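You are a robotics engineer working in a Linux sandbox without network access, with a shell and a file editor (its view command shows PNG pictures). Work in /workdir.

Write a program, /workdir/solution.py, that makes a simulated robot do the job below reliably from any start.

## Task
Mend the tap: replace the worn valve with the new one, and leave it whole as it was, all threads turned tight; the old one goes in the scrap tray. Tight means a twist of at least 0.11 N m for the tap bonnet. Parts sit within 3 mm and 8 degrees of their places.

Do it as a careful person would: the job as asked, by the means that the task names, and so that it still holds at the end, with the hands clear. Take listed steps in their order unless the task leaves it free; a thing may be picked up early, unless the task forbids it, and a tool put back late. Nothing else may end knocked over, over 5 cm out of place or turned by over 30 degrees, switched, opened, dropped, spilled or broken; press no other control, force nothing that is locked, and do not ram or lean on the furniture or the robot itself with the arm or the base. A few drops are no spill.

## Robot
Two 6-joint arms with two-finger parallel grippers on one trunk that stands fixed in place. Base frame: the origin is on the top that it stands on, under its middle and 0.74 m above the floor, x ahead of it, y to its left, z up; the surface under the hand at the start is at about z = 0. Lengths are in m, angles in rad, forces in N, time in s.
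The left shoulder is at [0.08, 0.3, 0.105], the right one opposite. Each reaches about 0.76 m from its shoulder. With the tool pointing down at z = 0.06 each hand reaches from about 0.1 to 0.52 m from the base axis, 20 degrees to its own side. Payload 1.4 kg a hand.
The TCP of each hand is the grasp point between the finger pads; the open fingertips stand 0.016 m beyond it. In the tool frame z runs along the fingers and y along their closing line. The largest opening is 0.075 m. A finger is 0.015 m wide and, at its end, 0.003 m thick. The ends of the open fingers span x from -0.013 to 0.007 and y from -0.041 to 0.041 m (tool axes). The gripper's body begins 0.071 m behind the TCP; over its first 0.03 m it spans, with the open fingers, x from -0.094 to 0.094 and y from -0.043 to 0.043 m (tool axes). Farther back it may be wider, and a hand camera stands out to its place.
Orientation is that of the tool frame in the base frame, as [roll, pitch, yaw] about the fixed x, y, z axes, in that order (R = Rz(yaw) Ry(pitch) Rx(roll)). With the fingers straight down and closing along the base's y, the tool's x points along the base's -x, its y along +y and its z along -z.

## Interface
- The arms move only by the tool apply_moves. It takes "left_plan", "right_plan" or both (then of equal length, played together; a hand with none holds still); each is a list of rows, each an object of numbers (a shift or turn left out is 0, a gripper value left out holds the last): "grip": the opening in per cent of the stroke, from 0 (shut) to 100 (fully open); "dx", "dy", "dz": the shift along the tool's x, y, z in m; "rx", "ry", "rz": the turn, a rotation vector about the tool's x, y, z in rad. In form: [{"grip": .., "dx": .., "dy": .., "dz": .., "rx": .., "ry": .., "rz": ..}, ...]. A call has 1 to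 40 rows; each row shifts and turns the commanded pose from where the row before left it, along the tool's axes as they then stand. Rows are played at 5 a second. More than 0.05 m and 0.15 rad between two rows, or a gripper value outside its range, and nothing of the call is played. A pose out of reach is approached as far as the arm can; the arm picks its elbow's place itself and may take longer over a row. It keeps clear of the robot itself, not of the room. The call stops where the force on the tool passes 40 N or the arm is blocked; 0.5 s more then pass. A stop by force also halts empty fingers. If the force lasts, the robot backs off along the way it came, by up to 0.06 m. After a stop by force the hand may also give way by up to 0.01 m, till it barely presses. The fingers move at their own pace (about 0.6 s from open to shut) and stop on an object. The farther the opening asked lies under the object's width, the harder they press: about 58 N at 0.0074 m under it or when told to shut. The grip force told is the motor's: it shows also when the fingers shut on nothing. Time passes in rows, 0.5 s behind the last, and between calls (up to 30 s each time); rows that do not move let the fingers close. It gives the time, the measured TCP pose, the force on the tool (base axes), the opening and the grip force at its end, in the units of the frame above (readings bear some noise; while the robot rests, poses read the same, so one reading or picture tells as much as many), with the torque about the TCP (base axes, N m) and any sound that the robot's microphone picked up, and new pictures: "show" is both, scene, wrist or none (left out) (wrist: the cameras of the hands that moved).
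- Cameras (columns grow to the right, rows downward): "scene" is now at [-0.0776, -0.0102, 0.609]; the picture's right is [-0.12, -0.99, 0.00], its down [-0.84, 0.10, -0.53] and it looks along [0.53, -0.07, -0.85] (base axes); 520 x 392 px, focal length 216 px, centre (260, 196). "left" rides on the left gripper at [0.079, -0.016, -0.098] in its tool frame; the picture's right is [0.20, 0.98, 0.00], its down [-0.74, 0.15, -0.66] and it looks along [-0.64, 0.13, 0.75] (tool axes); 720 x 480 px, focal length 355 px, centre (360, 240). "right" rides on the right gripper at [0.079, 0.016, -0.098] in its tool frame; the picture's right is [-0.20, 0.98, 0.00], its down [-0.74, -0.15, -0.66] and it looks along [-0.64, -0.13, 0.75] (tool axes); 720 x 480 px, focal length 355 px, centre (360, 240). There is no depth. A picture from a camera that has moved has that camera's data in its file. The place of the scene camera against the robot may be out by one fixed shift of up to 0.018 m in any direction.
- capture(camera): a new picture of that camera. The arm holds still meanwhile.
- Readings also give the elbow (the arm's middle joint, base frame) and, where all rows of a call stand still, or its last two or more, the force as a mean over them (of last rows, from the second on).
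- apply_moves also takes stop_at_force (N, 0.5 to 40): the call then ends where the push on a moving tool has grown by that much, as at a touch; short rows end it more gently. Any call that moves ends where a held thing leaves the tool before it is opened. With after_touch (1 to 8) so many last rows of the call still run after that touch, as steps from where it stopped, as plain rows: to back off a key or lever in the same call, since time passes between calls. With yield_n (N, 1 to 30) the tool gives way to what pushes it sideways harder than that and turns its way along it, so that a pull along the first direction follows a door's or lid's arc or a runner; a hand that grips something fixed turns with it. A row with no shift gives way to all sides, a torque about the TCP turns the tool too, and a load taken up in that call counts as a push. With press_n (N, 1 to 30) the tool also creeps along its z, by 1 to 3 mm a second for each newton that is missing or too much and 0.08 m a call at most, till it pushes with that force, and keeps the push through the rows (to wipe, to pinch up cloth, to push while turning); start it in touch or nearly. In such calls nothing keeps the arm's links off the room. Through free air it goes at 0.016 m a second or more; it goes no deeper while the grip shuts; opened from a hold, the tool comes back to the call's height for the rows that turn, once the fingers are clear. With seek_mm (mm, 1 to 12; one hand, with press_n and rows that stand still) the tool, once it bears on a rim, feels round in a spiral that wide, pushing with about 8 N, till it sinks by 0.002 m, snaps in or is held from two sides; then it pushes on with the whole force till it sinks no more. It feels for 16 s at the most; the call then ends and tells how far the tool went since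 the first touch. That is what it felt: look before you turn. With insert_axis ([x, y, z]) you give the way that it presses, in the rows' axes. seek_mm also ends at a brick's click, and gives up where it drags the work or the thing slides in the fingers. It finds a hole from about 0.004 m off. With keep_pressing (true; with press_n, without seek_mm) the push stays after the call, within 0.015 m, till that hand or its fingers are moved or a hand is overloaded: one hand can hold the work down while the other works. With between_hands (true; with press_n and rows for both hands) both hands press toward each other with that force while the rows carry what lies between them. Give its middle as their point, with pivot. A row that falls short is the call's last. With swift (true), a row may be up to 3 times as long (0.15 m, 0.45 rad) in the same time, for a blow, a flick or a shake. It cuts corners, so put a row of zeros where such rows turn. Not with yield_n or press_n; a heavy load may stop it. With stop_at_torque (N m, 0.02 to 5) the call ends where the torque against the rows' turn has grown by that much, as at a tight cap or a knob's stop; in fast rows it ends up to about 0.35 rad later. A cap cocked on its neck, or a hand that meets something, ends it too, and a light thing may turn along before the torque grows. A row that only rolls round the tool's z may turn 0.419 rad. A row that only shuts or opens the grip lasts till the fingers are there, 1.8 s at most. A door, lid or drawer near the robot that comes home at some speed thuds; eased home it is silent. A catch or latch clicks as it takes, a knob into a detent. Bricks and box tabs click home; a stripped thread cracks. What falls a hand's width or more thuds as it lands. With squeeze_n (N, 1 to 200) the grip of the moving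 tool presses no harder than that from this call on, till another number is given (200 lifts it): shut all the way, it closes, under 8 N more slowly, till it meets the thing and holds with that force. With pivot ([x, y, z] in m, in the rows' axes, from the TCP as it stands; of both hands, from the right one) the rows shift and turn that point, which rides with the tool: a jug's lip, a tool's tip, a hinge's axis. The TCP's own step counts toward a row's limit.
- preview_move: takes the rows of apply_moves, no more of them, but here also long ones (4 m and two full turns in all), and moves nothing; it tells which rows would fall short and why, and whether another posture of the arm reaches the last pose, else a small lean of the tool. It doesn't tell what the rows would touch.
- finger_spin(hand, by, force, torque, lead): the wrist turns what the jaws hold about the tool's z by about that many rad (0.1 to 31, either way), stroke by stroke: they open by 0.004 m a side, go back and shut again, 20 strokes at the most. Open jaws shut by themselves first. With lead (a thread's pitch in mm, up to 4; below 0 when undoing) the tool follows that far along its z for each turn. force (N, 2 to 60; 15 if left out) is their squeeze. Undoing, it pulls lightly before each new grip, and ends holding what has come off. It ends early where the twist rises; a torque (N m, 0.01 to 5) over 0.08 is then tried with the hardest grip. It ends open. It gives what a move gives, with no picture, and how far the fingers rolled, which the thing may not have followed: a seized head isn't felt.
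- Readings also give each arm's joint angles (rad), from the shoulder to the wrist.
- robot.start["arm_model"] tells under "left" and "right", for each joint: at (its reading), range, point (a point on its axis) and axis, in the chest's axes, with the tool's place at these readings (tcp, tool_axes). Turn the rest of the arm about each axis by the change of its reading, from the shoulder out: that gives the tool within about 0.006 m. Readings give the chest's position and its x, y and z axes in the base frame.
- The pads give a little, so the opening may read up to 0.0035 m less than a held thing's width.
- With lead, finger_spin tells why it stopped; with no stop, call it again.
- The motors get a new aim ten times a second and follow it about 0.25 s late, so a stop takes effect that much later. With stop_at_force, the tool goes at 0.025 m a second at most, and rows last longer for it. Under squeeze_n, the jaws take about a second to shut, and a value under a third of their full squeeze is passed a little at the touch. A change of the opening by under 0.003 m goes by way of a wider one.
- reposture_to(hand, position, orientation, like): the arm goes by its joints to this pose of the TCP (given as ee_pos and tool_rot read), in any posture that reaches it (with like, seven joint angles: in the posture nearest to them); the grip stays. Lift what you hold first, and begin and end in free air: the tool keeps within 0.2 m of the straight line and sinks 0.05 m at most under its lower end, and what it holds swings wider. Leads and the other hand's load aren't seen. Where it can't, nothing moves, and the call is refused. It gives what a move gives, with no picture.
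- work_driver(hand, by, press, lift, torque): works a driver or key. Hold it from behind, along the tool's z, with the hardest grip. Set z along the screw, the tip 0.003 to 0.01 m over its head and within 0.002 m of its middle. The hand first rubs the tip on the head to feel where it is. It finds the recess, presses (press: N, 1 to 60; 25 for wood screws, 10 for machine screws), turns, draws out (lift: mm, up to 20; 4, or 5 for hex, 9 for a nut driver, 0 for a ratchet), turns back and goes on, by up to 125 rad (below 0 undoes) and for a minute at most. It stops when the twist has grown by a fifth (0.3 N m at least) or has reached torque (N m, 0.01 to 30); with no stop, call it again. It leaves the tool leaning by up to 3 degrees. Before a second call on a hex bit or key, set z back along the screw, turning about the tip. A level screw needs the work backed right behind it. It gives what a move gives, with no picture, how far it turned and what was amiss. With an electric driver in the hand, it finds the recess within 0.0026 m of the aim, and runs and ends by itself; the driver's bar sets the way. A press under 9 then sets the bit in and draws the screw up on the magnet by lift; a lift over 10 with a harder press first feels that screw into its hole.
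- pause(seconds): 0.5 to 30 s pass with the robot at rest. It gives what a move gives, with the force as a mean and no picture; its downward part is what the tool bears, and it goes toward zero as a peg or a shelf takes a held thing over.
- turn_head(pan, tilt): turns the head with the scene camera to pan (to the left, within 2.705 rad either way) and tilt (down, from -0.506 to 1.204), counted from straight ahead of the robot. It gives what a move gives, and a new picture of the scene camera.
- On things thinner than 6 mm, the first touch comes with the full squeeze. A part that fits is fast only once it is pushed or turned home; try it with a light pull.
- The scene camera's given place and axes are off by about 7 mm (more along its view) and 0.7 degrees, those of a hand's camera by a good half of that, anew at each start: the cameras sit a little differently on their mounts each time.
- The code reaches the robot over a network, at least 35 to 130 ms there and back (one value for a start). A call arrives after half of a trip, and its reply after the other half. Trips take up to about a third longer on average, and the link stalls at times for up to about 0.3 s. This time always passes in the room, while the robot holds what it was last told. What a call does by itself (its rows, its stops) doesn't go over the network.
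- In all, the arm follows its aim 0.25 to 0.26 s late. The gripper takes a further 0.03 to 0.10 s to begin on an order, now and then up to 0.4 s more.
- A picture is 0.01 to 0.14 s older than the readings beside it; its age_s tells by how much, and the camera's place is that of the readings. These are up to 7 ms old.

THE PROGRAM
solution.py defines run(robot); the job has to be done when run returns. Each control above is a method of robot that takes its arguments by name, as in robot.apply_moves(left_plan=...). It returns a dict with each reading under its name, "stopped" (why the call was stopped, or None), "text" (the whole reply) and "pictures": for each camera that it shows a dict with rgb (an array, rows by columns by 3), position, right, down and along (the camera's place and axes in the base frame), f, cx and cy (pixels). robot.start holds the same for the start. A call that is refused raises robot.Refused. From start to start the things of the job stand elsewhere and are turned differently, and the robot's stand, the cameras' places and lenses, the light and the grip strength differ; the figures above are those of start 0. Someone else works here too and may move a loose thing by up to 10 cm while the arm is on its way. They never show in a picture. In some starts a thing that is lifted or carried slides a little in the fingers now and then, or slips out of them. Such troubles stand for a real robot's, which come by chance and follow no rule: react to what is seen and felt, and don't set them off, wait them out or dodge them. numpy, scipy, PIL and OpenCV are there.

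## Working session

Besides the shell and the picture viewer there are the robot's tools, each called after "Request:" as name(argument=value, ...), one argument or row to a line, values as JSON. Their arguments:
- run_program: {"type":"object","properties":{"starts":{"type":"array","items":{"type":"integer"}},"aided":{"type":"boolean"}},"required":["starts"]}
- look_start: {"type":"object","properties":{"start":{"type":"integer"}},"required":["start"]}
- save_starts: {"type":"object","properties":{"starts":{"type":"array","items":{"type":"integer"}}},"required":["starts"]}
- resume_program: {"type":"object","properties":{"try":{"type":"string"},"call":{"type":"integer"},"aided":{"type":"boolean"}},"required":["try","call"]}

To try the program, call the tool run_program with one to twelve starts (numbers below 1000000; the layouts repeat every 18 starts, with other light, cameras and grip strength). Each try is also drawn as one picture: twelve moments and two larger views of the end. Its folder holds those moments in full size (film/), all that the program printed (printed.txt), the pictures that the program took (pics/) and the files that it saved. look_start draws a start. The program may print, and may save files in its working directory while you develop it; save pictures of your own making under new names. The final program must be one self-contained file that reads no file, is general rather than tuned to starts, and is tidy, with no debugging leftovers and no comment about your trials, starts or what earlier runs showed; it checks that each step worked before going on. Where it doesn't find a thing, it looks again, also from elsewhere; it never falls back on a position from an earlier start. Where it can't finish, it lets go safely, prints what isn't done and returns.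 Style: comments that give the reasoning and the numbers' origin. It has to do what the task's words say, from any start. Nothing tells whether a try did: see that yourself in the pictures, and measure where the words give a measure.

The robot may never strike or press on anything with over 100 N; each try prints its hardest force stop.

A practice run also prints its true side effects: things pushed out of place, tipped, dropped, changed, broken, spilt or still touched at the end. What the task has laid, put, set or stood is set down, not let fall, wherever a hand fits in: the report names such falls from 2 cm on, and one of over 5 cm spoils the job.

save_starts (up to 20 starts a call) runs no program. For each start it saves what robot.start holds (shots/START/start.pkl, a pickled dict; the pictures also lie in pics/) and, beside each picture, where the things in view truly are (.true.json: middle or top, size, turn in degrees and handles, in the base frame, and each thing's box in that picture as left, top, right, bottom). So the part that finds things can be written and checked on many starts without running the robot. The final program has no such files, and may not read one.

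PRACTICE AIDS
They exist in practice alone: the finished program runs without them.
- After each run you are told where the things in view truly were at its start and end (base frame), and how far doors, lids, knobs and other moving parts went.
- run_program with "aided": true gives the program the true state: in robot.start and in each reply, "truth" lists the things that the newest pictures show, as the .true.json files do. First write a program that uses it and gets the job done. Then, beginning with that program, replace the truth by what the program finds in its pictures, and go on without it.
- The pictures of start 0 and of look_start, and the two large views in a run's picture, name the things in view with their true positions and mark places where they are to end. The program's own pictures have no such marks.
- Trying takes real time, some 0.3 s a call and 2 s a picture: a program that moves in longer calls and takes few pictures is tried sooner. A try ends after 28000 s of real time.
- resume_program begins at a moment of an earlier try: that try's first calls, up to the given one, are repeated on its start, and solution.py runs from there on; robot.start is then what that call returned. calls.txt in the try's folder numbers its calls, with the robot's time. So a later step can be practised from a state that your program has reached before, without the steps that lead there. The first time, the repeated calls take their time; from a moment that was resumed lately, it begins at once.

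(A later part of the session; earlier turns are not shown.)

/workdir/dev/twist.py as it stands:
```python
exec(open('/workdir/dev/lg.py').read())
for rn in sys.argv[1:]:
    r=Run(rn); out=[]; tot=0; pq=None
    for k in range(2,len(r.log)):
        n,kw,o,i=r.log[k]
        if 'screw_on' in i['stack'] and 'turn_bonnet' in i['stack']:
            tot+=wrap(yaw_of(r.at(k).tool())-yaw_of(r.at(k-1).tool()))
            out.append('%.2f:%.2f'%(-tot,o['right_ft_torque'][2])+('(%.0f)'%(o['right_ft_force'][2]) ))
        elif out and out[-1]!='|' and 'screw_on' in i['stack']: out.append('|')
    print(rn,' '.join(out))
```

```bash
cd /workdir && cat src/70_job.py
```

```text
# ---------------------------------------------------------------- the job

PITCH = 2 * MM      # of the bonnet's right-hand thread
THREAD = 6 * MM     # three turns
HALF_STROKE = 1.8   # the wrist rolls 2.06 rad either way
# The wrist's friction reads as 0.05 to 0.1 N m, so this is well over the 0.11 asked for.
TIGHT = 0.27
# Reach, bearing and roll of poses from which the hand's camera covers the whole bench.
LOOKOUTS = [(0.2, 0.9, 0), (0.28, 0.6, 0), (0.13, 1.2, -0.6), (0.28, 1.2, 0.6), (0.13, 0, 1.2),
            (0.28, 0.6, -0.6), (0.28, 1.2, 1.2), (0.2, 0, -1.2), (0.28, 0.9, -1.8), (0.28, 0.3, -1.2)]


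class Job:
    """The steps of the repair, and what to do when one fails."""

    def __init__(self, robot):
        self.arm = Arm(robot)
        valve = dict(seat=73, entry=95, slack=1.2, width=7.8, hold=32)
        self.worn = Part("worn valve", valve_shape(), **valve, tint=BROWN)
        self.valve = Part("new valve", valve_shape(), **valve)
        self.spring = Part("spring", spring_shape(), seat=89, entry=120, slack=1.6, width=13, hold=15,
                           coiled=True)
        self.bonnet = Part("bonnet", bonnet_shape(), seat=84, entry=95, slack=0.7, width=36, hold=9, rise=11)
        self.lever = Part("lever", lever_shape(), seat=111.5, entry=125.5, slack=1, width=28.2, hold=8,
                          rise=4, tint=BLUE, bladed=True)
        self.tray = Thing("scrap tray", tray_shape())
        self.bench = Bench(robot.turn_head(pan=-0.45, tilt=1.1)["pictures"]["scene"])
        self.eyes = Eyes(self.arm, self.bench, [self.worn, self.spring, self.bonnet, self.lever],
                         [self.valve], self.tray)
        self.hand = Hand(self.arm, self.eyes)
        self.tried = []  # the tool poses of pick-ups so far: a second attempt comes from another side

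    # -------------------------------------------------------- looking

    def over_tap(self, roll):
        p = self.eyes.tap()[:3, 3]
        return tool_at(p + UP * CRUISE, self.arm.bearing(p) + roll)

    def lookout(self, reach, bearing, roll):
        return upright(self.arm.points[0] * [1, 1, 0], bearing) @ tool_at([reach, 0, CRUISE], roll)

    def find_tap(self):
        """Find the tap by its blue lever: where the head saw one, else anywhere within reach."""
        arm, eyes, bench = self.arm, self.eyes, self.bench
        for spot in bench.levers(arm.points[0])[:2] + [self.lookout(*at)[:3, 3] for at in LOOKOUTS[:5]]:
            # The arm may still be 15 mm out, so this first look is from higher up.
            self.hand.travel(tool_at([*spot[:2], 0.19], arm.bearing(spot)), STROKE, 0.19)
            view = eyes.snap()
            if not eyes.see_fingers(view):
                eyes.see_fingers(view, search=True)
            if eyes.find_tap(view):
                return spot
        raise Trouble("the tap was not found")

    def survey(self):
        """Find everything. Seeing the tap from very different postures also calibrates the arm."""
        arm, eyes, bench = self.arm, self.eyes, self.bench
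        eyes.see_fingers(eyes.snap(), search=True)
        spot = self.find_tap()
        bearing, seen = arm.bearing(eyes.tap()[:3, 3]), 0
        for T in (self.over_tap(-1.2), self.lookout(0.13, bearing, 0), self.lookout(0.3, bearing + 0.6, -1.9),
                  self.over_tap(0.3), self.over_tap(1.5)):
            self.hand.travel(T)
            view = eyes.snap()
            eyes.see_fingers(view)
            seen += eyes.see_tap(view, reach=12) or eyes.see_tap(view)
            if self.valve.place is None:
                eyes.find([view], self.valve, fallen=False)
        if seen < 3:
            raise Trouble("the tap was not seen well enough to work on it")
        bench.shift(carried(eyes.tap(), PATCH) - spot)
        eyes.find_tray(bench.view)
        for thing in (self.tray, self.valve):
            if thing.place is None:
                self.search(thing)

    def search(self, thing):
        """Look from here, then from one place after another: first those that face where it last was."""
        if thing.place is not None:
            thing.last, thing.place = thing.place[:3, 3], None
        poses = [self.lookout(*at) for at in LOOKOUTS]
        if thing.last is not None:
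            # The middle of the picture falls on the bench 0.12 m ahead of the fingers.
            poses.sort(key=lambda T: np.linalg.norm((carried(T, [-0.12, 0, 0]) - thing.last)[:2]))

        def views():
            yield self.eyes.look()
            for T in poses:
                self.hand.travel(T, None if self.eyes.held else STROKE)
                yield self.eyes.look()
        if thing is self.tray:
            any(self.eyes.find_tray(view) for view in views())
        else:
            self.eyes.find(views(), thing)
        if thing.place is None:
            raise Trouble(f"the {thing.name} was not found")

    def check_place(self, part, reach):
        """Is a loose part where it is thought to be? If not, it is looked for."""
        seen = self.eyes.see(self.eyes.look(), part, reach)
        if not seen:
            self.search(part)
        return seen

    def see_on_tap(self, part):
        """Look for a part on the tap, from up to three sides."""
        eyes = self.eyes
        if part in eyes.stack:
            eyes.unstack(part)
        for roll in (0.0, -1.0, 1.0):
            self.hand.travel(self.over_tap(roll), STROKE)
            if eyes.see_on_tap(eyes.look(), part):
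                return True
        return False

    # -------------------------------------------------------- on the bench

    @staticmethod
    def leans(place, pitches):
        """(yaw, pitch) pairs with the hand over the end of a fallen part that is to come up.

        That is its top, or the hub of a lever on its back.
        """
        x, y, _ = place[:3, 2] if falls(place) == 1 else place[:3, 0]
        return [(np.arctan2(way * y, way * x), -way * pitch) for way in (1, -1) for pitch in pitches]

    def grips(self, part):
        """Set one grip on a loose part after another, the best first, and give its (yaw, pitch) pairs."""
        # Beyond these pitches the fingers' backs or the camera would meet the bench.
        place, pitches = part.place, [-0.6, -0.45, -0.25, 0, 0.25, 0.5, 0.7, 0.9]
        part.take()
        if falls(place):
            ways = self.leans(place, np.arange(7) / 10)
            if part.bladed and falls(place) == 1:
                part.take(ways[0][0])
        else:
            # More than 0.5 rad off the lever's blade, a finger would shut on that.
            turns = grid([0, np.pi], [0, -0.25, 0.25, -0.5, 0.5]).sum(1)
            ways = grid(heading(place) + (turns if part.bladed else np.arange(63) / 10), pitches)
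        yield ways
        # Where those are blocked, it is grabbed from any side, only to be laid where there is room.
        if falls(place) or part.bladed:
            for yaw in ways[0][0] + np.array([0, 5, 1, -1, 4, -4, 2, -2, 3, -3]) * np.pi / 10:
                part.take(yaw, square=False)
                yield grid([yaw, yaw + np.pi], pitches)

    def grasps(self, part, ways, opening):
        """(cost, tool pose) options for a loose part.

        Most of all the fingers should be along its axis. Then the lever's blade should
        point back, the camera have a clear view, and the wrist be near its middle.
        """
        hand, place = self.hand, part.place
        for yaw, pitch in ways:
            T = hand.off_bench(hand.grasp(part, place, yaw, pitch), opening, 2 * MM)
            if T is not None:
                cost = 6 * askew(inv(T) @ place) + 0.5 * abs(wrap(yaw - self.arm.bearing(T[:3, 3])))
                cost += 3 * (part.bladed and not falls(place)) * abs(wrap(yaw - heading(place)))
                cost += 2 * sum(alike(T, other, 10 * MM, 0.5) for other in self.tried)
                yield cost - 3 * hand.in_sight(raised(T, 0.02), part, place), T

    def approach(self, part):
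        """The tool pose and opening for taking a loose part. Close to things, a narrow one may get in."""
        for ways in self.grips(part):
            for opening, clear in ((part.opening, 4 * MM), (part.width + 9 * MM, 0)):
                T = self.hand.choose(self.hand.ranked(self.grasps(part, ways, opening), opening, part, clear))
                if T is not None:
                    return T, opening
        self.search(part)
        raise Trouble(f"the {part.name} is out of reach")

    def pick_up(self, part):
        """Come down on a loose part, looking on the way, for someone may move it."""
        arm, hand = self.arm, self.hand
        if part.place is None:
            self.search(part)
        T, opening = self.approach(part)
        self.tried.append(T)
        grasp = inv(part.place) @ T
        hand.travel(T, opening)
        for height, reach in ((75 * MM, 12), (30 * MM, 4), (0, 0)):
            arm.move(raised(part.place @ grasp, height), pace=12 * MM)
            if not self.check_place(part, reach):
                raise Trouble(f"the {part.name} was not where it had been")
        arm.trim(part.place @ grasp)
        hand.close_on(part, part.place)
        arm.move(raised(arm.tool(), 20 * MM), pace=8 * MM)
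        hand.look()

    @staticmethod
    def postures(part):
        """Lists of (cost, rotation) in which the held part may be let go, the best list first.

        One that was taken lying needs a hand that leans far over to stand it. Where the bench is
        in the way of that, it is let go tilted and rocks upright. Failing that, it is laid as found.
        """
        if part.square:
            lean = np.arctan2(-part.in_hand[0, 2], -part.in_hand[2, 2])
            # A lever from its back is stood on its blade's tip. Up to 1.78 rad it topples onto its foot.
            most = min(abs(lean), 1.7 if falls(part.taken) == 2 else part.rock)
            yield [(20 * tilt, rot(part.in_hand[1, :3] * np.sign(lean) * tilt))
                   for tilt in np.linspace(0, most, 1 + int(most / 0.08))]
        if falls(part.taken) or not part.square:
            yield [(0, part.taken[:3, :3])]

    def put(self, part, postures, spot, least):
        """The best tool pose for letting the held part go on a spot, or None."""
        hand, bearing, options = self.hand, self.arm.bearing(spot), []
        for cost, R in postures:
            tool = hand.off_bench(part.resting(spot, R) @ inv(part.in_hand), part.opening, 0)
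            for yaw in np.arange(0, 2 * np.pi, 0.3) if tool is not None else ():
                T = upright(spot, yaw) @ pose(-spot) @ tool
                options.append((cost + 0.5 * abs(wrap(self.next_grips(part, T)[0][0] - bearing)), T))
        poses = hand.ranked(options, part.opening, least=least)
        return hand.choose([T for T in poses if part is self.worn or self.roomy(part, T)])

    def next_grips(self, part, T):
        """The (yaw, pitch) pairs for taking the held part again after it is let go at T.

        The hand is to lean well over one that lies, and to have the lever's blade toward the arm.
        """
        place = T @ part.in_hand
        if falls(place):
            return self.leans(place, [0.6])
        return [(heading(place) if part.bladed else yaw_of(T), 0.0)]

    def roomy(self, part, T):
        """Is there room for that?"""
        over = carried(T @ part.in_hand, part.middle) * [1, 1, 0] + UP * 20 * MM
        options = [(0, tool_at(over, *way)) for way in self.next_grips(part, T)]
        return bool(self.hand.ranked(options, part.opening))

    def set_down(self, part, T):
        """Lower the held part from over the tool pose T until the bench bears it, and let go."""
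        arm, eyes, hand = self.arm, self.eyes, self.hand
        if askew(part.in_hand) > ASKEW:
            hand.travel(T)
        arm.move(raised(T, 15 * MM), pace=15 * MM)
        view = hand.look()
        if part is self.worn and not eyes.see_tray(view, unseen=True):
            raise Trouble("the scrap tray is not where it had been")
        hand.lower(T, 7 * MM)
        place = arm.tool() @ part.in_hand
        hand.let_go(part)
        part.place = upright([*place[:2, 3], carried(place, part.corners)[:, 2].min()], heading(place))
        part.cov = spread(2, 0.5, 0.02, 0.05)
        arm.move(raised(arm.tool(), 25 * MM), pace=8 * MM)
        if falls(part.taken):
            self.search(part)  # it takes several sides to see how it has come to rest
        else:
            self.check_place(part, 6)

    def free_spots(self, part, bare):
        """Spots for the held part with so much bare bench round them, the best first.

        The hand reaches straight down from 0.17 to 0.38 m off the arm's foot. Near the
        tap the arm's errors are known best, but the hand needs 0.1 m beside its bracket.
        """
        spots = grid(np.arange(0.1, 0.4, 0.01), np.arange(-0.33, 0.05, 0.01), [0.0])
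        reach = np.linalg.norm((spots - self.arm.points[0])[:, :2], axis=1)
        cost = away = np.linalg.norm(spots - carried(self.eyes.tap(), [0.015, 0, 0]), axis=1)
        if askew(part.in_hand) > ASKEW:
            # A leaning hand needs all the room it can get, also from the robot's trunk.
            others = [thing.place[:3, 3] for thing in self.eyes.on_bench()] + [np.zeros(3)]
            rooms = [np.linalg.norm(spots - other, axis=1) for other in others]
            cost = -np.min([away - 0.05, reach - 0.15, rooms.pop() - 0.1, *rooms], 0)
        good = (self.bench.free(spots) > bare) & (reach > 0.17) & (reach < 0.38) & (away > 0.1)
        return spots[good][np.argsort(cost[good])][::2]

    def park(self, part):
        """Put the held part on bare bench: a hand's room from everything, or else a finger's."""
        taken = [thing.place[:3, 3] for thing in self.eyes.on_bench()]
        for postures in self.postures(part):
            for bare, apart, clear in ((0.03, 0.085, 12 * MM), (0.015, 0.05, 4 * MM)):
                for spot in self.free_spots(part, bare):
                    if any(np.linalg.norm(spot - other) < apart for other in taken):
                        continue
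                    T = self.put(part, postures, spot, clear)
                    if T is None:
                        continue
                    if self.eyes.see_room(self.hand.look_down(spot, T), spot):
                        self.set_down(part, T)
                        return
                    taken.append(spot)
        raise Trouble(f"there is no room to set the {part.name} down")

    def scrap(self, part):
        """Stand the held part in the middle of the tray, or else lay it there. The floor is 4 mm thick."""
        eyes, hand, tray = self.eyes, self.hand, self.tray
        for _ in range(3):
            if tray.place is not None:
                spot = carried(tray.place, UP * 4 * MM)
                options = (self.put(part, postures, spot, 4 * MM) for postures in self.postures(part))
                T = next((T for T in options if T is not None), None)
                if T is not None and eyes.see_tray(hand.look_down(spot, T)):
                    break
            self.search(tray)
        else:
            raise Trouble("the scrap tray is out of reach")
        self.set_down(part, T)
        if not self.scrapped(part):
            raise Trouble(f"the {part.name} is not in the tray")

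    def scrapped(self, part):
        return part.place is not None and self.eyes.in_tray(carried(part.place, part.middle))

    # -------------------------------------------------------- at the tap

    def grip_on_tap(self, part, roll, height=CRUISE):
        """Grip the tap's top part where it sits. Height 0: the open fingers are round it already."""
        arm, eyes, hand = self.arm, self.eyes, self.hand
        yaw = eyes.facing if part is self.lever else arm.bearing(eyes.tap()[:3, 3]) + roll

        def goal(over=0.0):
            return hand.grasp(part, raised(eyes.tap(), part.level + over), yaw)
        hand.travel(goal(), part.opening, height)
        if height:
            arm.move(goal(10 * MM), pace=10 * MM)
            eyes.look()
            arm.move(goal(), pace=4 * MM)
        arm.trim(goal())
        hand.close_on(part, eyes.tap() @ upright(UP * part.level, part.heading))

    def turn_bonnet(self, angle, pace, push=0.0):
        """Turn the held bonnet round the tap's axis, following the thread."""
        arm, axis, part = self.arm, self.eyes.tap(), self.bonnet
        T, n = inv(axis) @ raised(arm.tool(), -push), int(np.ceil(abs(angle) / pace))
        angles = angle * np.arange(1, n + 1) / n
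        arm.follow([axis @ upright(UP * PITCH * a / (2 * np.pi), a) @ T for a in angles], free=False)
        turned = angle + wrap(yaw_of(inv(axis) @ arm.tool()) - yaw_of(T) - angle)
        part.level = np.clip(part.level + PITCH * turned / (2 * np.pi), part.seat, part.seat + THREAD)

    def undo_bonnet(self):
        """Stroke by stroke, until the bonnet follows a light pull (6 mm of aim, about 8 N).

        On its thread it gives by under 1 mm; once free it rises by about 4 mm or more.
        """
        arm, part = self.arm, self.bonnet
        for stroke in range(9):
            self.grip_on_tap(part, -HALF_STROKE, 0 if stroke else CRUISE)
            self.turn_bonnet(2 * HALF_STROKE, 0.14)
            if part.level > part.seat + THREAD - MM:
                T = arm.tool()
                arm.move(raised(T, 6 * MM), pace=2 * MM, free=False)
                if arm.tool()[2, 3] - T[2, 3] > 2.5 * MM:
                    return
            self.hand.let_go(part)
        raise Trouble("the bonnet does not come undone")

    def take_off(self, part):
        """Lift the tap's top part off, slowly while it is still guided. The lever pops off at 5 to 8 N."""
        arm, hand = self.arm, self.hand
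        part.take()
        if part is self.bonnet:
            self.undo_bonnet()
        else:
            self.grip_on_tap(part, 0.0)
        arm.move(raised(arm.tool(), max(part.entry - part.level, 0) + 3 * MM), pace=3 * MM, free=False)
        self.eyes.unstack(part)
        hand.travel(arm.tool())
        hand.look()

    def lead_in(self, part, roll, level):
        """Bring the held part down into its place until it rests, with its foot at that level.

        A part that misses is lifted and tried a little aside, in a widening
        spiral; dragged over the rim it would tilt in the fingers.
        """
        arm, eyes, hand = self.arm, self.eyes, self.hand
        yaw = 0.0  # of the part on the tap: only the lever's matters, the others suit the wrist
        if part is not self.lever:
            yaw = arm.bearing(eyes.tap()[:3, 3]) + roll - yaw_of(inv(part.in_hand)) - eyes.facing

        def goal(level, aside=np.zeros(3)):
            return eyes.tap() @ upright(aside + UP * level, yaw) @ inv(part.in_hand)
        if not part.square or askew(part.in_hand) > ASKEW or arm.room(arm.solve(goal(level))) < 0.01:
            raise Trouble(f"the {part.name} is held awkwardly")
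        hand.travel(goal(level))
        hand.look()
        for attempt in range(14):
            arm.move(goal(part.entry + 4 * MM), pace=4 * MM)
            hand.look()
            aside = rot(UP * 2.4 * attempt)[:, 0] * 0.6 * part.slack * np.sqrt(max(attempt - 1, 0))
            arm.trim(goal(part.entry + 2 * MM, aside), 0.35 * MM, part.in_hand[:3, 3])
            arm.dip(arm.tool()[2, 3] - goal(part.entry - 3 * MM)[2, 3])
            if hand.lower(goal(level, aside)) < 2 * MM:
                part.level = level
                eyes.stack.append(part)
                return goal(level)
        raise Trouble(f"the {part.name} does not go into its place")

    def snap_on(self, part):
        """Press the lever home, in steps of about 5 N, until it is heard to snap."""
        self.arm.heard = ""
        T = self.lead_in(part, 0.0, part.seat + MM)
        for beyond in (10, 15, 20):
            self.hand.lower(T, beyond * MM)
            if "snap" in self.arm.heard:
                return
        raise Trouble("the lever does not snap on")

    def screw_on(self, part):
        """Turn the bonnet down under a light push: quickly at first, then feeling for the twist.

        A twist well before the thread's end is only a rough spot, unless it grows to twice the goal.
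        """
        arm, twists = self.arm, [0.0]
        self.lead_in(part, HALF_STROKE, part.seat + THREAD)
        for stroke in range(8):
            if stroke:
                self.hand.let_go(part)
                self.grip_on_tap(part, HALF_STROKE, 0)
            left, push = 2 * HALF_STROKE, 3 * MM
            while left > 0.01:
                # The twist rises over the last 0.4 rad, and steeply at the very end.
                step = 1.2 if part.level > part.seat + 1.5 * MM else 0.15 if max(twists[-6:]) < 0.14 else 0.05
                self.turn_bonnet(-min(step, left), 0.14 if step > 1 else 0.075, push)
                left, push = left - step, 0.0
                twists.append(arm.reply["right_ft_torque"][2])
                if twists[-1] > TIGHT and part.level < part.seat + 0.3 * MM:
                    return
                if twists[-1] > 2 * TIGHT:
                    raise Trouble("the bonnet binds on its thread")
        raise Trouble("the bonnet does not get tight")

    # -------------------------------------------------------- the steps

    def remove(self, part):
        """A part that has fallen on the bench may stay there, unless it is the worn valve."""
        if part in self.eyes.stack:
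            self.take_off(part)
        elif part is self.worn and not self.scrapped(part):
            self.pick_up(part)
        else:
            return
        (self.scrap if part is self.worn else self.park)(part)

    def install(self, part):
        """Put a part on the tap, and see that it sits within 3 mm and 5 degrees (the task allows 8)."""
        if part in self.eyes.stack:
            self.take_off(part)
        else:
            self.pick_up(part)
        if part is self.bonnet:
            self.screw_on(part)
        elif part is self.lever:
            self.snap_on(part)
        else:
            self.lead_in(part, 0.0, part.seat)
        self.hand.let_go(part)
        if not self.see_on_tap(part) or part.level > part.seat + 3 * MM or abs(part.heading) > 0.09:
            raise Trouble(f"the {part.name} does not sit in its place")
        part.level = part.seat

    def free_hand(self, part):
        """After a trouble: leave the part where it is safe, on the tap or on the bench."""
        arm, eyes, hand = self.arm, self.eyes, self.hand
        if eyes.held and hand.holds(part) and part not in eyes.stack:
            self.park(part)
        elif eyes.held or arm.reply["right_grasp_force"] > 5:
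            if part.place is None:
                part.last = arm.tool()[:3, 3]
            hand.let_go(part)
        hand.travel(arm.tool())

    def recover(self, part):
        """After a trouble: empty the hand, and see where the part has got to."""
        self.free_hand(part)
        if part.place is None and not self.see_on_tap(part):
            self.search(part)

    def forget(self):
        """After a survey that failed, nothing that it learnt is trusted."""
        self.arm.forget()
        self.valve.place = self.tray.place = None

    @staticmethod
    def persist(step, recover, attempts, *part):
        """Do a step; after a trouble, recover and begin it anew."""
        for attempt in range(1, attempts + 1):
            try:
                if attempt > 1:
                    recover(*part)
                return step(*part)
            except Trouble as trouble:
                if attempt == attempts:
                    raise
                print(f"Trying again, since {trouble}.")

    def give_up(self, part):
        """Empty the hand. Failing a good spot, the part goes straight down until something bears it."""
        arm, hand = self.arm, self.hand
        with suppress(Trouble):
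            self.free_hand(part)
        with suppress(Trouble):
            if self.eyes.held:
                height = carried(arm.tool() @ part.in_hand, part.corners)[:, 2].min()
                hand.lower(raised(arm.tool(), -height))
                hand.let_go(part)

    def mend(self):
        """All steps in their order; the hand ends 0.1 m over the tap, clear of everything."""
        steps = [(self.remove, part) for part in (self.lever, self.bonnet, self.spring, self.worn)]
        steps += [(self.install, part) for part in (self.valve, self.spring, self.bonnet, self.lever)]
        try:
            self.persist(self.survey, self.forget, 3)
            while steps:
                self.persist(steps[0][0], self.recover, 12, steps[0][1])
                steps.pop(0)
            print("The tap is mended.")
        except Trouble as trouble:
            print(f"Stopped, since {trouble}. Not done:",
                  ", ".join(f"{step.__name__} the {part.name}" for step, part in steps))
            self.give_up(steps[0][1])
        with suppress(Trouble):
            self.hand.travel(self.arm.tool(), height=0.22)


def run(robot):
    Job(robot).mend()
```

```bash
cd /workdir && python3 dev/twist.py 036_start2018 2>&1 | tail -30; grep -i twist runs/036_start2018/log.txt | tail
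```

```text
036_start2018 1.19:0.10(2) 2.38:0.04(-1) 3.57:0.07(1) | 4.77:0.05(3) 5.97:0.06(2) 7.16:0.07(-0) | 8.34:0.04(1) 9.53:0.02(-0) 10.73:0.05(-0) | 11.92:0.08(3) 13.12:0.04(1) 14.31:0.09(1) | 14.45:0.05(3) 14.60:0.06(0) 14.74:0.05(-1) 14.88:0.04(0) 15.02:0.05(0) 15.16:0.07(1) 15.31:0.02(1) 15.45:0.07(1) 15.60:0.07(-0) 15.75:0.06(2) 15.89:0.03(0) 16.04:0.05(-0) 16.19:0.05(0) 16.33:0.04(0) 16.48:0.02(0) 16.63:0.01(1) 16.77:0.07(2) 16.91:0.04(2) 17.06:0.03(1) 17.21:0.05(0) 17.35:0.07(2) 17.50:0.05(1) 17.64:0.04(1) 17.77:0.05(1) | 17.91:0.03(1) 18.06:0.06(-2) 18.20:-0.01(-0) 18.34:0.07(0) 18.47:0.12(0) 18.60:0.10(3) 18.72:0.23(3) 18.75:0.22(2) 18.77:0.22(0) 18.80:0.22(-0) 18.83:0.24(-1) 18.84:0.60(-0)
[298]    twist 0.6
```

```bash
cd /workdir && grep -h " twist " runs/*/log.txt | awk '{print $3}' | sort -n | awk '{a[NR]=$1} END{print NR; for(i=NR-12;i<=NR;i++) printf "%s ", a[i]; print ""; for(i=1;i<=10;i++) printf "%s ", a[i]; print ""}'; grep -il crack runs/*/log.txt runs/*/printed.txt runs/*/calls.txt 2>/dev/null | head; for s in 2019 2020 2027 2032; do python3 dev/twist.py $(ls -d runs/03[67]_start$s | xargs -n1 basename) | sed 's/.*| //' ; done
```

```text
91
0.45 0.45 0.45 0.45 0.46 0.47 0.48 0.49 0.49 0.49 0.52 0.6 0.69 
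0.28 0.28 0.28 0.28 0.28 0.28 0.29 0.29 0.29 0.29 
17.76:0.07(2) 17.90:0.10(0) 18.04:0.05(0) 18.17:0.06(0) 18.32:0.05(-1) 18.46:0.05(-1) 18.59:0.11(-0) 18.72:0.18(-1) 18.75:0.20(-1) 18.78:0.19(-0) 18.80:0.20(-1) 18.83:0.22(-0) 18.85:0.21(-0) 18.87:0.24(-0) 18.90:0.19(0) 18.92:0.17(-1) 18.94:0.26(-1) 18.96:0.27(-0) 18.96:0.36(-1)
17.68:0.01(3) 17.82:0.00(1) 17.95:0.04(-1) 18.09:0.02(-1) 18.23:0.08(0) 18.37:0.03(-0) 18.51:0.04(4) 18.65:0.09(2) 18.78:0.14(2) 18.80:0.17(-1) 18.82:0.20(-1) 18.85:0.16(-0) 18.87:0.16(-0) 18.89:0.21(-1) 18.92:0.18(-0) 18.95:0.12(-2) 18.98:0.22(-1) 19.00:0.23(2) 19.03:0.25(-1) 19.05:0.18(-0) 19.08:0.21(-1) 19.09:0.38(1)
17.84:0.07(2) 17.99:0.05(3) 18.13:0.04(3) 18.27:0.08(-2) 18.41:0.11(0) 18.54:0.16(-1) 18.57:0.20(-1) 18.60:0.21(-1) 18.63:0.17(-2) 18.66:0.22(0) 18.68:0.24(-1) 18.71:0.28(-2)
17.76:0.04(2) 17.90:0.04(-0) 18.04:0.03(0) 18.17:0.08(1) 18.30:0.04(1) 18.43:0.06(1) 18.55:0.13(2) 18.67:0.18(1) 18.69:0.16(0) 18.71:0.20(0) 18.74:0.15(-1) 18.76:0.20(1) 18.78:0.22(-0) 18.79:0.23(1) 18.81:0.17(1) 18.83:0.20(-0) 18.85:0.22(1) 18.87:0.23(2) 18.89:0.23(0) 18.90:0.28(-0)
```

```bash
cd /workdir; cat src/60_hand.py src/50_bench.py
```

```text
# ---------------------------------------------------------------- handling

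# The fingertips, or the foot of a held part, pass 10 mm over the tap from here.
CRUISE = 0.16
PADS = np.array([-1.5, 0, 11]) * MM  # the middle of the pads, 5 mm from their ends, in the tool's frame
ASKEW = 0.35  # a part that leans more than this in the fingers is stood down and taken anew
SQUEEZE = 38  # N; on the bonnet's 18 mm radius the pads then pass on over 0.6 N m


class Hand:
    """Moves the hand, clear of all that is known to be on the bench."""

    def __init__(self, arm, eyes):
        self.arm, self.eyes = arm, eyes
        self.leaflet = leaflet_shape()

    def obstacles(self, but=None):
        eyes = self.eyes
        return [(thing.shape, thing.place) for thing in eyes.on_bench() if thing is not but] + [
            (eyes.tap_shape(eyes.stack), eyes.tap()), (self.leaflet, eyes.bench.leaflet)]

    @staticmethod
    def clearance(T, opening, obstacles):
        """The hand's least distance from obstacles, on its way straight down to T."""
        points = np.vstack([carried(raised(T, h), hand_points(opening)) for h in (0, 0.02, 0.04, 0.07)])
        return min(shape.distance(carried(inv(place), points)) for shape, place in obstacles)

    @staticmethod
    def off_bench(T, opening, least):
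        """T, raised to keep the whole hand so far over the bench; None if that takes over 4 mm."""
        lift = least - carried(T, hand_points(opening))[:, 2].min()
        return raised(T, max(lift, 0)) if lift < 4 * MM else None

    def route(self, T, height=CRUISE):
        """Up, across and over T; round the arm's own foot, and without a turn past the wrist's stop."""
        arm = self.arm
        ends = [pose([*end[:2, 3], max(height, end[2, 3])], end[:3, :3]) for end in (arm.tool(), T)]
        foot = np.r_[arm.points[0, :2], 0]
        radii = [np.linalg.norm((end[:3, 3] - foot)[:2]) for end in ends]
        yaws = [arm.bearing(end[:3, 3]) + wrap(yaw_of(end) - arm.bearing(end[:3, 3])) for end in ends]
        leans = [rotvec(tool_at([0, 0, 0], yaw)[:3, :3].T @ end[:3, :3]) for yaw, end in zip(yaws, ends)]
        rise = int(np.ceil((ends[0][2, 3] - arm.tool()[2, 3]) / 0.02))
        poses = [nudged(arm.tool(), gap(arm.tool(), ends[0]) * k / rise) for k in range(1, rise + 1)]
        n = int(max(np.linalg.norm(gap(*ends)[:3]) / 0.025, abs(yaws[1] - yaws[0]) / 0.13)) + 1
        for s in np.arange(1, n + 1) / n:
            p, yaw, lean = ((1 - s) * a + s * b for a, b in ([end[:3, 3] for end in ends], yaws, leans))
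            out = (p - foot) * [1, 1, 0]
            p = p + out * max(min(*radii, 0.17) / np.linalg.norm(out) - 1, 0)
            poses.append(tool_at(p, yaw) @ pose(R=rot(lean)))
        return poses

    def travel(self, T, opening=None, height=CRUISE):
        self.arm.follow(self.route(T, height), opening)

    def reaches(self, T, margin):
        """Ask the robot whether the way to T, and a margin round T, keep clear of its own body."""
        arm = self.arm
        route = self.route(T)
        poses = route[2::3] + [route[-1], nudged(T, gap(T, route[-1]) / 2)]
        poses += [pose(d) @ T for d in grid([-margin, margin], [-margin, margin], [-margin / 2])]
        reply = arm.robot.preview_move(right_plan=arm.rows([arm.solve(way, lean=True) for way in poses]))
        return "fall short" not in reply["text"]

    def ranked(self, options, opening, but=None, least=4 * MM):
        """Of (cost, tool pose) options the poses that fit, the best first. Clearance counts up to 15 mm."""
        arm, obstacles, ranked = self.arm, self.obstacles(but), []
        for cost, T in options:
            # The forearm has no model here; a limit on the lean keeps it higher than the tap.
            roll, lean = abs(wrap(yaw_of(T) - arm.bearing(T[:3, 3]))), np.arccos(min(-T[2, 2], 1))
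            if roll < 1.95 and lean < 1 and arm.room(arm.solve(T)) > 0.03:
                clear = self.clearance(T, opening, obstacles)
                if clear > least:
                    ranked.append((cost - min(clear, 15 * MM) / (5 * MM), T))
        return [T for _, T in sorted(ranked, key=lambda option: option[0])]

    def choose(self, poses):
        """The first pose that the arm reaches, if possible with room for the pictures' corrections."""
        for margin, best in ((6 * MM, poses[:40]), (0, poses)):
            for T in best:
                if self.reaches(T, margin):
                    return T
        return None

    def in_sight(self, T, part, place):
        """The share of a part's edges that other things leave open to the camera at T."""
        eye = (T @ self.arm.seat())[:3, 3]
        points = carried(place, part.shape.points)
        hidden = np.zeros(len(points), bool)
        for shape, where in self.obstacles(part):
            hidden |= shape.hides(carried(inv(where), points), carried(inv(where), eye))
        return 1 - hidden.mean()

    @staticmethod
    def grasp(part, place, yaw, pitch=0.0):
        """The tool's pose with the pads on a part that is at this place."""
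        return tool_at(carried(place, part.hold), yaw, pitch) @ pose(-PADS)

    def holds(self, part):
        """The pads give a little, so the opening may differ from the part's width by 3 mm."""
        return abs(self.arm.width - part.width) < 3 * MM

    def close_on(self, part, place):
        """Shut the fingers on a part that is at this place."""
        arm = self.arm
        arm.relax(0, squeeze_n=SQUEEZE)
        if not self.holds(part):
            arm.grip(0)
        if not part.square and arm.width > 4 * MM:
            part.width = arm.width
        if not self.holds(part):
            raise Trouble(f"the fingers missed the {part.name}")
        part.in_hand = part.gripped = inv(arm.tool()) @ place
        if part.square:
            part.in_hand[1, 3] = -part.in_hand[1, :2] @ part.hold[:2]  # the pads centre it
        part.taken, part.place, self.eyes.held = place, None, part

    def look(self):
        """A picture with a part in hand, which must still be there."""
        part = self.eyes.held
        if not self.holds(part):
            raise Trouble(f"the {part.name} has left the fingers")
        return self.eyes.look()

    def look_down(self, spot, T):
        """A picture of a spot on the way to the tool pose T. A leaning hand would look past it."""
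        leans = askew(self.eyes.held.in_hand) > ASKEW
        self.travel(tool_at(spot, yaw_of(T)) if leans else T)
        return self.look()

    def let_go(self, part):
        """The push is taken off first, or the soft arm would spring forward as the fingers open."""
        self.arm.relax()
        self.arm.grip(part.opening)
        self.eyes.held = None

    def lower(self, T, beyond=5 * MM):
        """Come down onto T and aim so far beyond it; gives the height over T where the tool rests.

        The arm gives about 1 mm per newton. Going in stages, and ending where
        the tool lags, keeps the push on an obstacle under 8 N.
        """
        over = self.arm.tool()[2, 3] - T[2, 3]
        while True:
            aim = over - 7 * MM if over > 3 * MM else -beyond
            self.arm.move(raised(T, aim), pace=1.5 * MM, free=False)
            over = self.arm.tool()[2, 3] - T[2, 3]
            if aim == -beyond or over > aim + 3.5 * MM:
                return over


# ---------------------------------------------------------------- the head's picture

class Bench:
    """What the head's camera tells about the bench: roughly, but all at once."""

    def __init__(self, picture):
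        self.view = View(picture, frame_of(picture))
        self.leaflet = self.find_leaflet()

    def find_leaflet(self):
        """The leaflet's pose, from the nearest long edge where the grey bench turns to paper."""
        view, best = self.view, (0.0, None)
        along = np.c_[np.zeros(60), np.linspace(-0.15, 0.15, 60), np.zeros(60)]
        for x in np.arange(0.25, 0.62, 0.002):
            for yaw in np.radians(np.arange(-30, 31, 1.5)):
                T = upright([x, -0.13, 0], yaw)
                near, far = (view.sample(view.light, carried(T, along + [d, 0, 0])) for d in (-0.004, 0.004))
                share = np.clip((far - near) / 0.15, -1, 1).mean()
                if share > best[0]:
                    best = (share, T)
            if best[0] > 0.6 and x > best[1][0, 3] + 0.01:
                return best[1]
        return best[1]

    def shift(self, error):
        """Line this picture up with the hand's find of the tap. Over 45 mm apart, they are two things."""
        if np.linalg.norm(error[:2]) < 0.045:
            self.view.camera[:2, 3] += error[:2]
            self.leaflet[:2, 3] += error[:2]

    def on_top(self, points):
        """Which points lie in front of the leaflet."""
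        return carried(inv(self.leaflet), points)[..., 0] < 0

    def levers(self, foot):
        """Where blue things stand at the lever's height, the nearest to a foot first."""
        view = self.view
        spots = [view.on_level(blob, PATCH[2]).mean(0) for blob in view.blobs(view.blue(), 25)]
        return sorted(spots, key=lambda p: np.linalg.norm((p - foot)[:2]))

    def free(self, points):
        """For points of the bench, how far the plain top reaches all round."""
        view, cell = self.view, 2 * MM
        xs, ys = np.arange(0, 0.5, cell), np.arange(-0.45, 0.15, cell)
        cells = grid(xs, ys, [0.0])
        smooth = view.sample(view.slope, cells, 1.0) < PLAIN
        smooth = (smooth & self.on_top(cells)).reshape(len(xs), len(ys))
        plain = np.zeros(smooth.shape, np.uint8)
        columns, rows = view.blobs(smooth, 1)[0].T
        plain[rows, columns] = 1
        room = cv2.distanceTransform(np.pad(plain, 1), cv2.DIST_L2, 5)[1:-1, 1:-1] * cell
        i, j = np.round((points[:, :2] - [xs[0], ys[0]]) / cell).astype(int).T
        return room[i, j]
```

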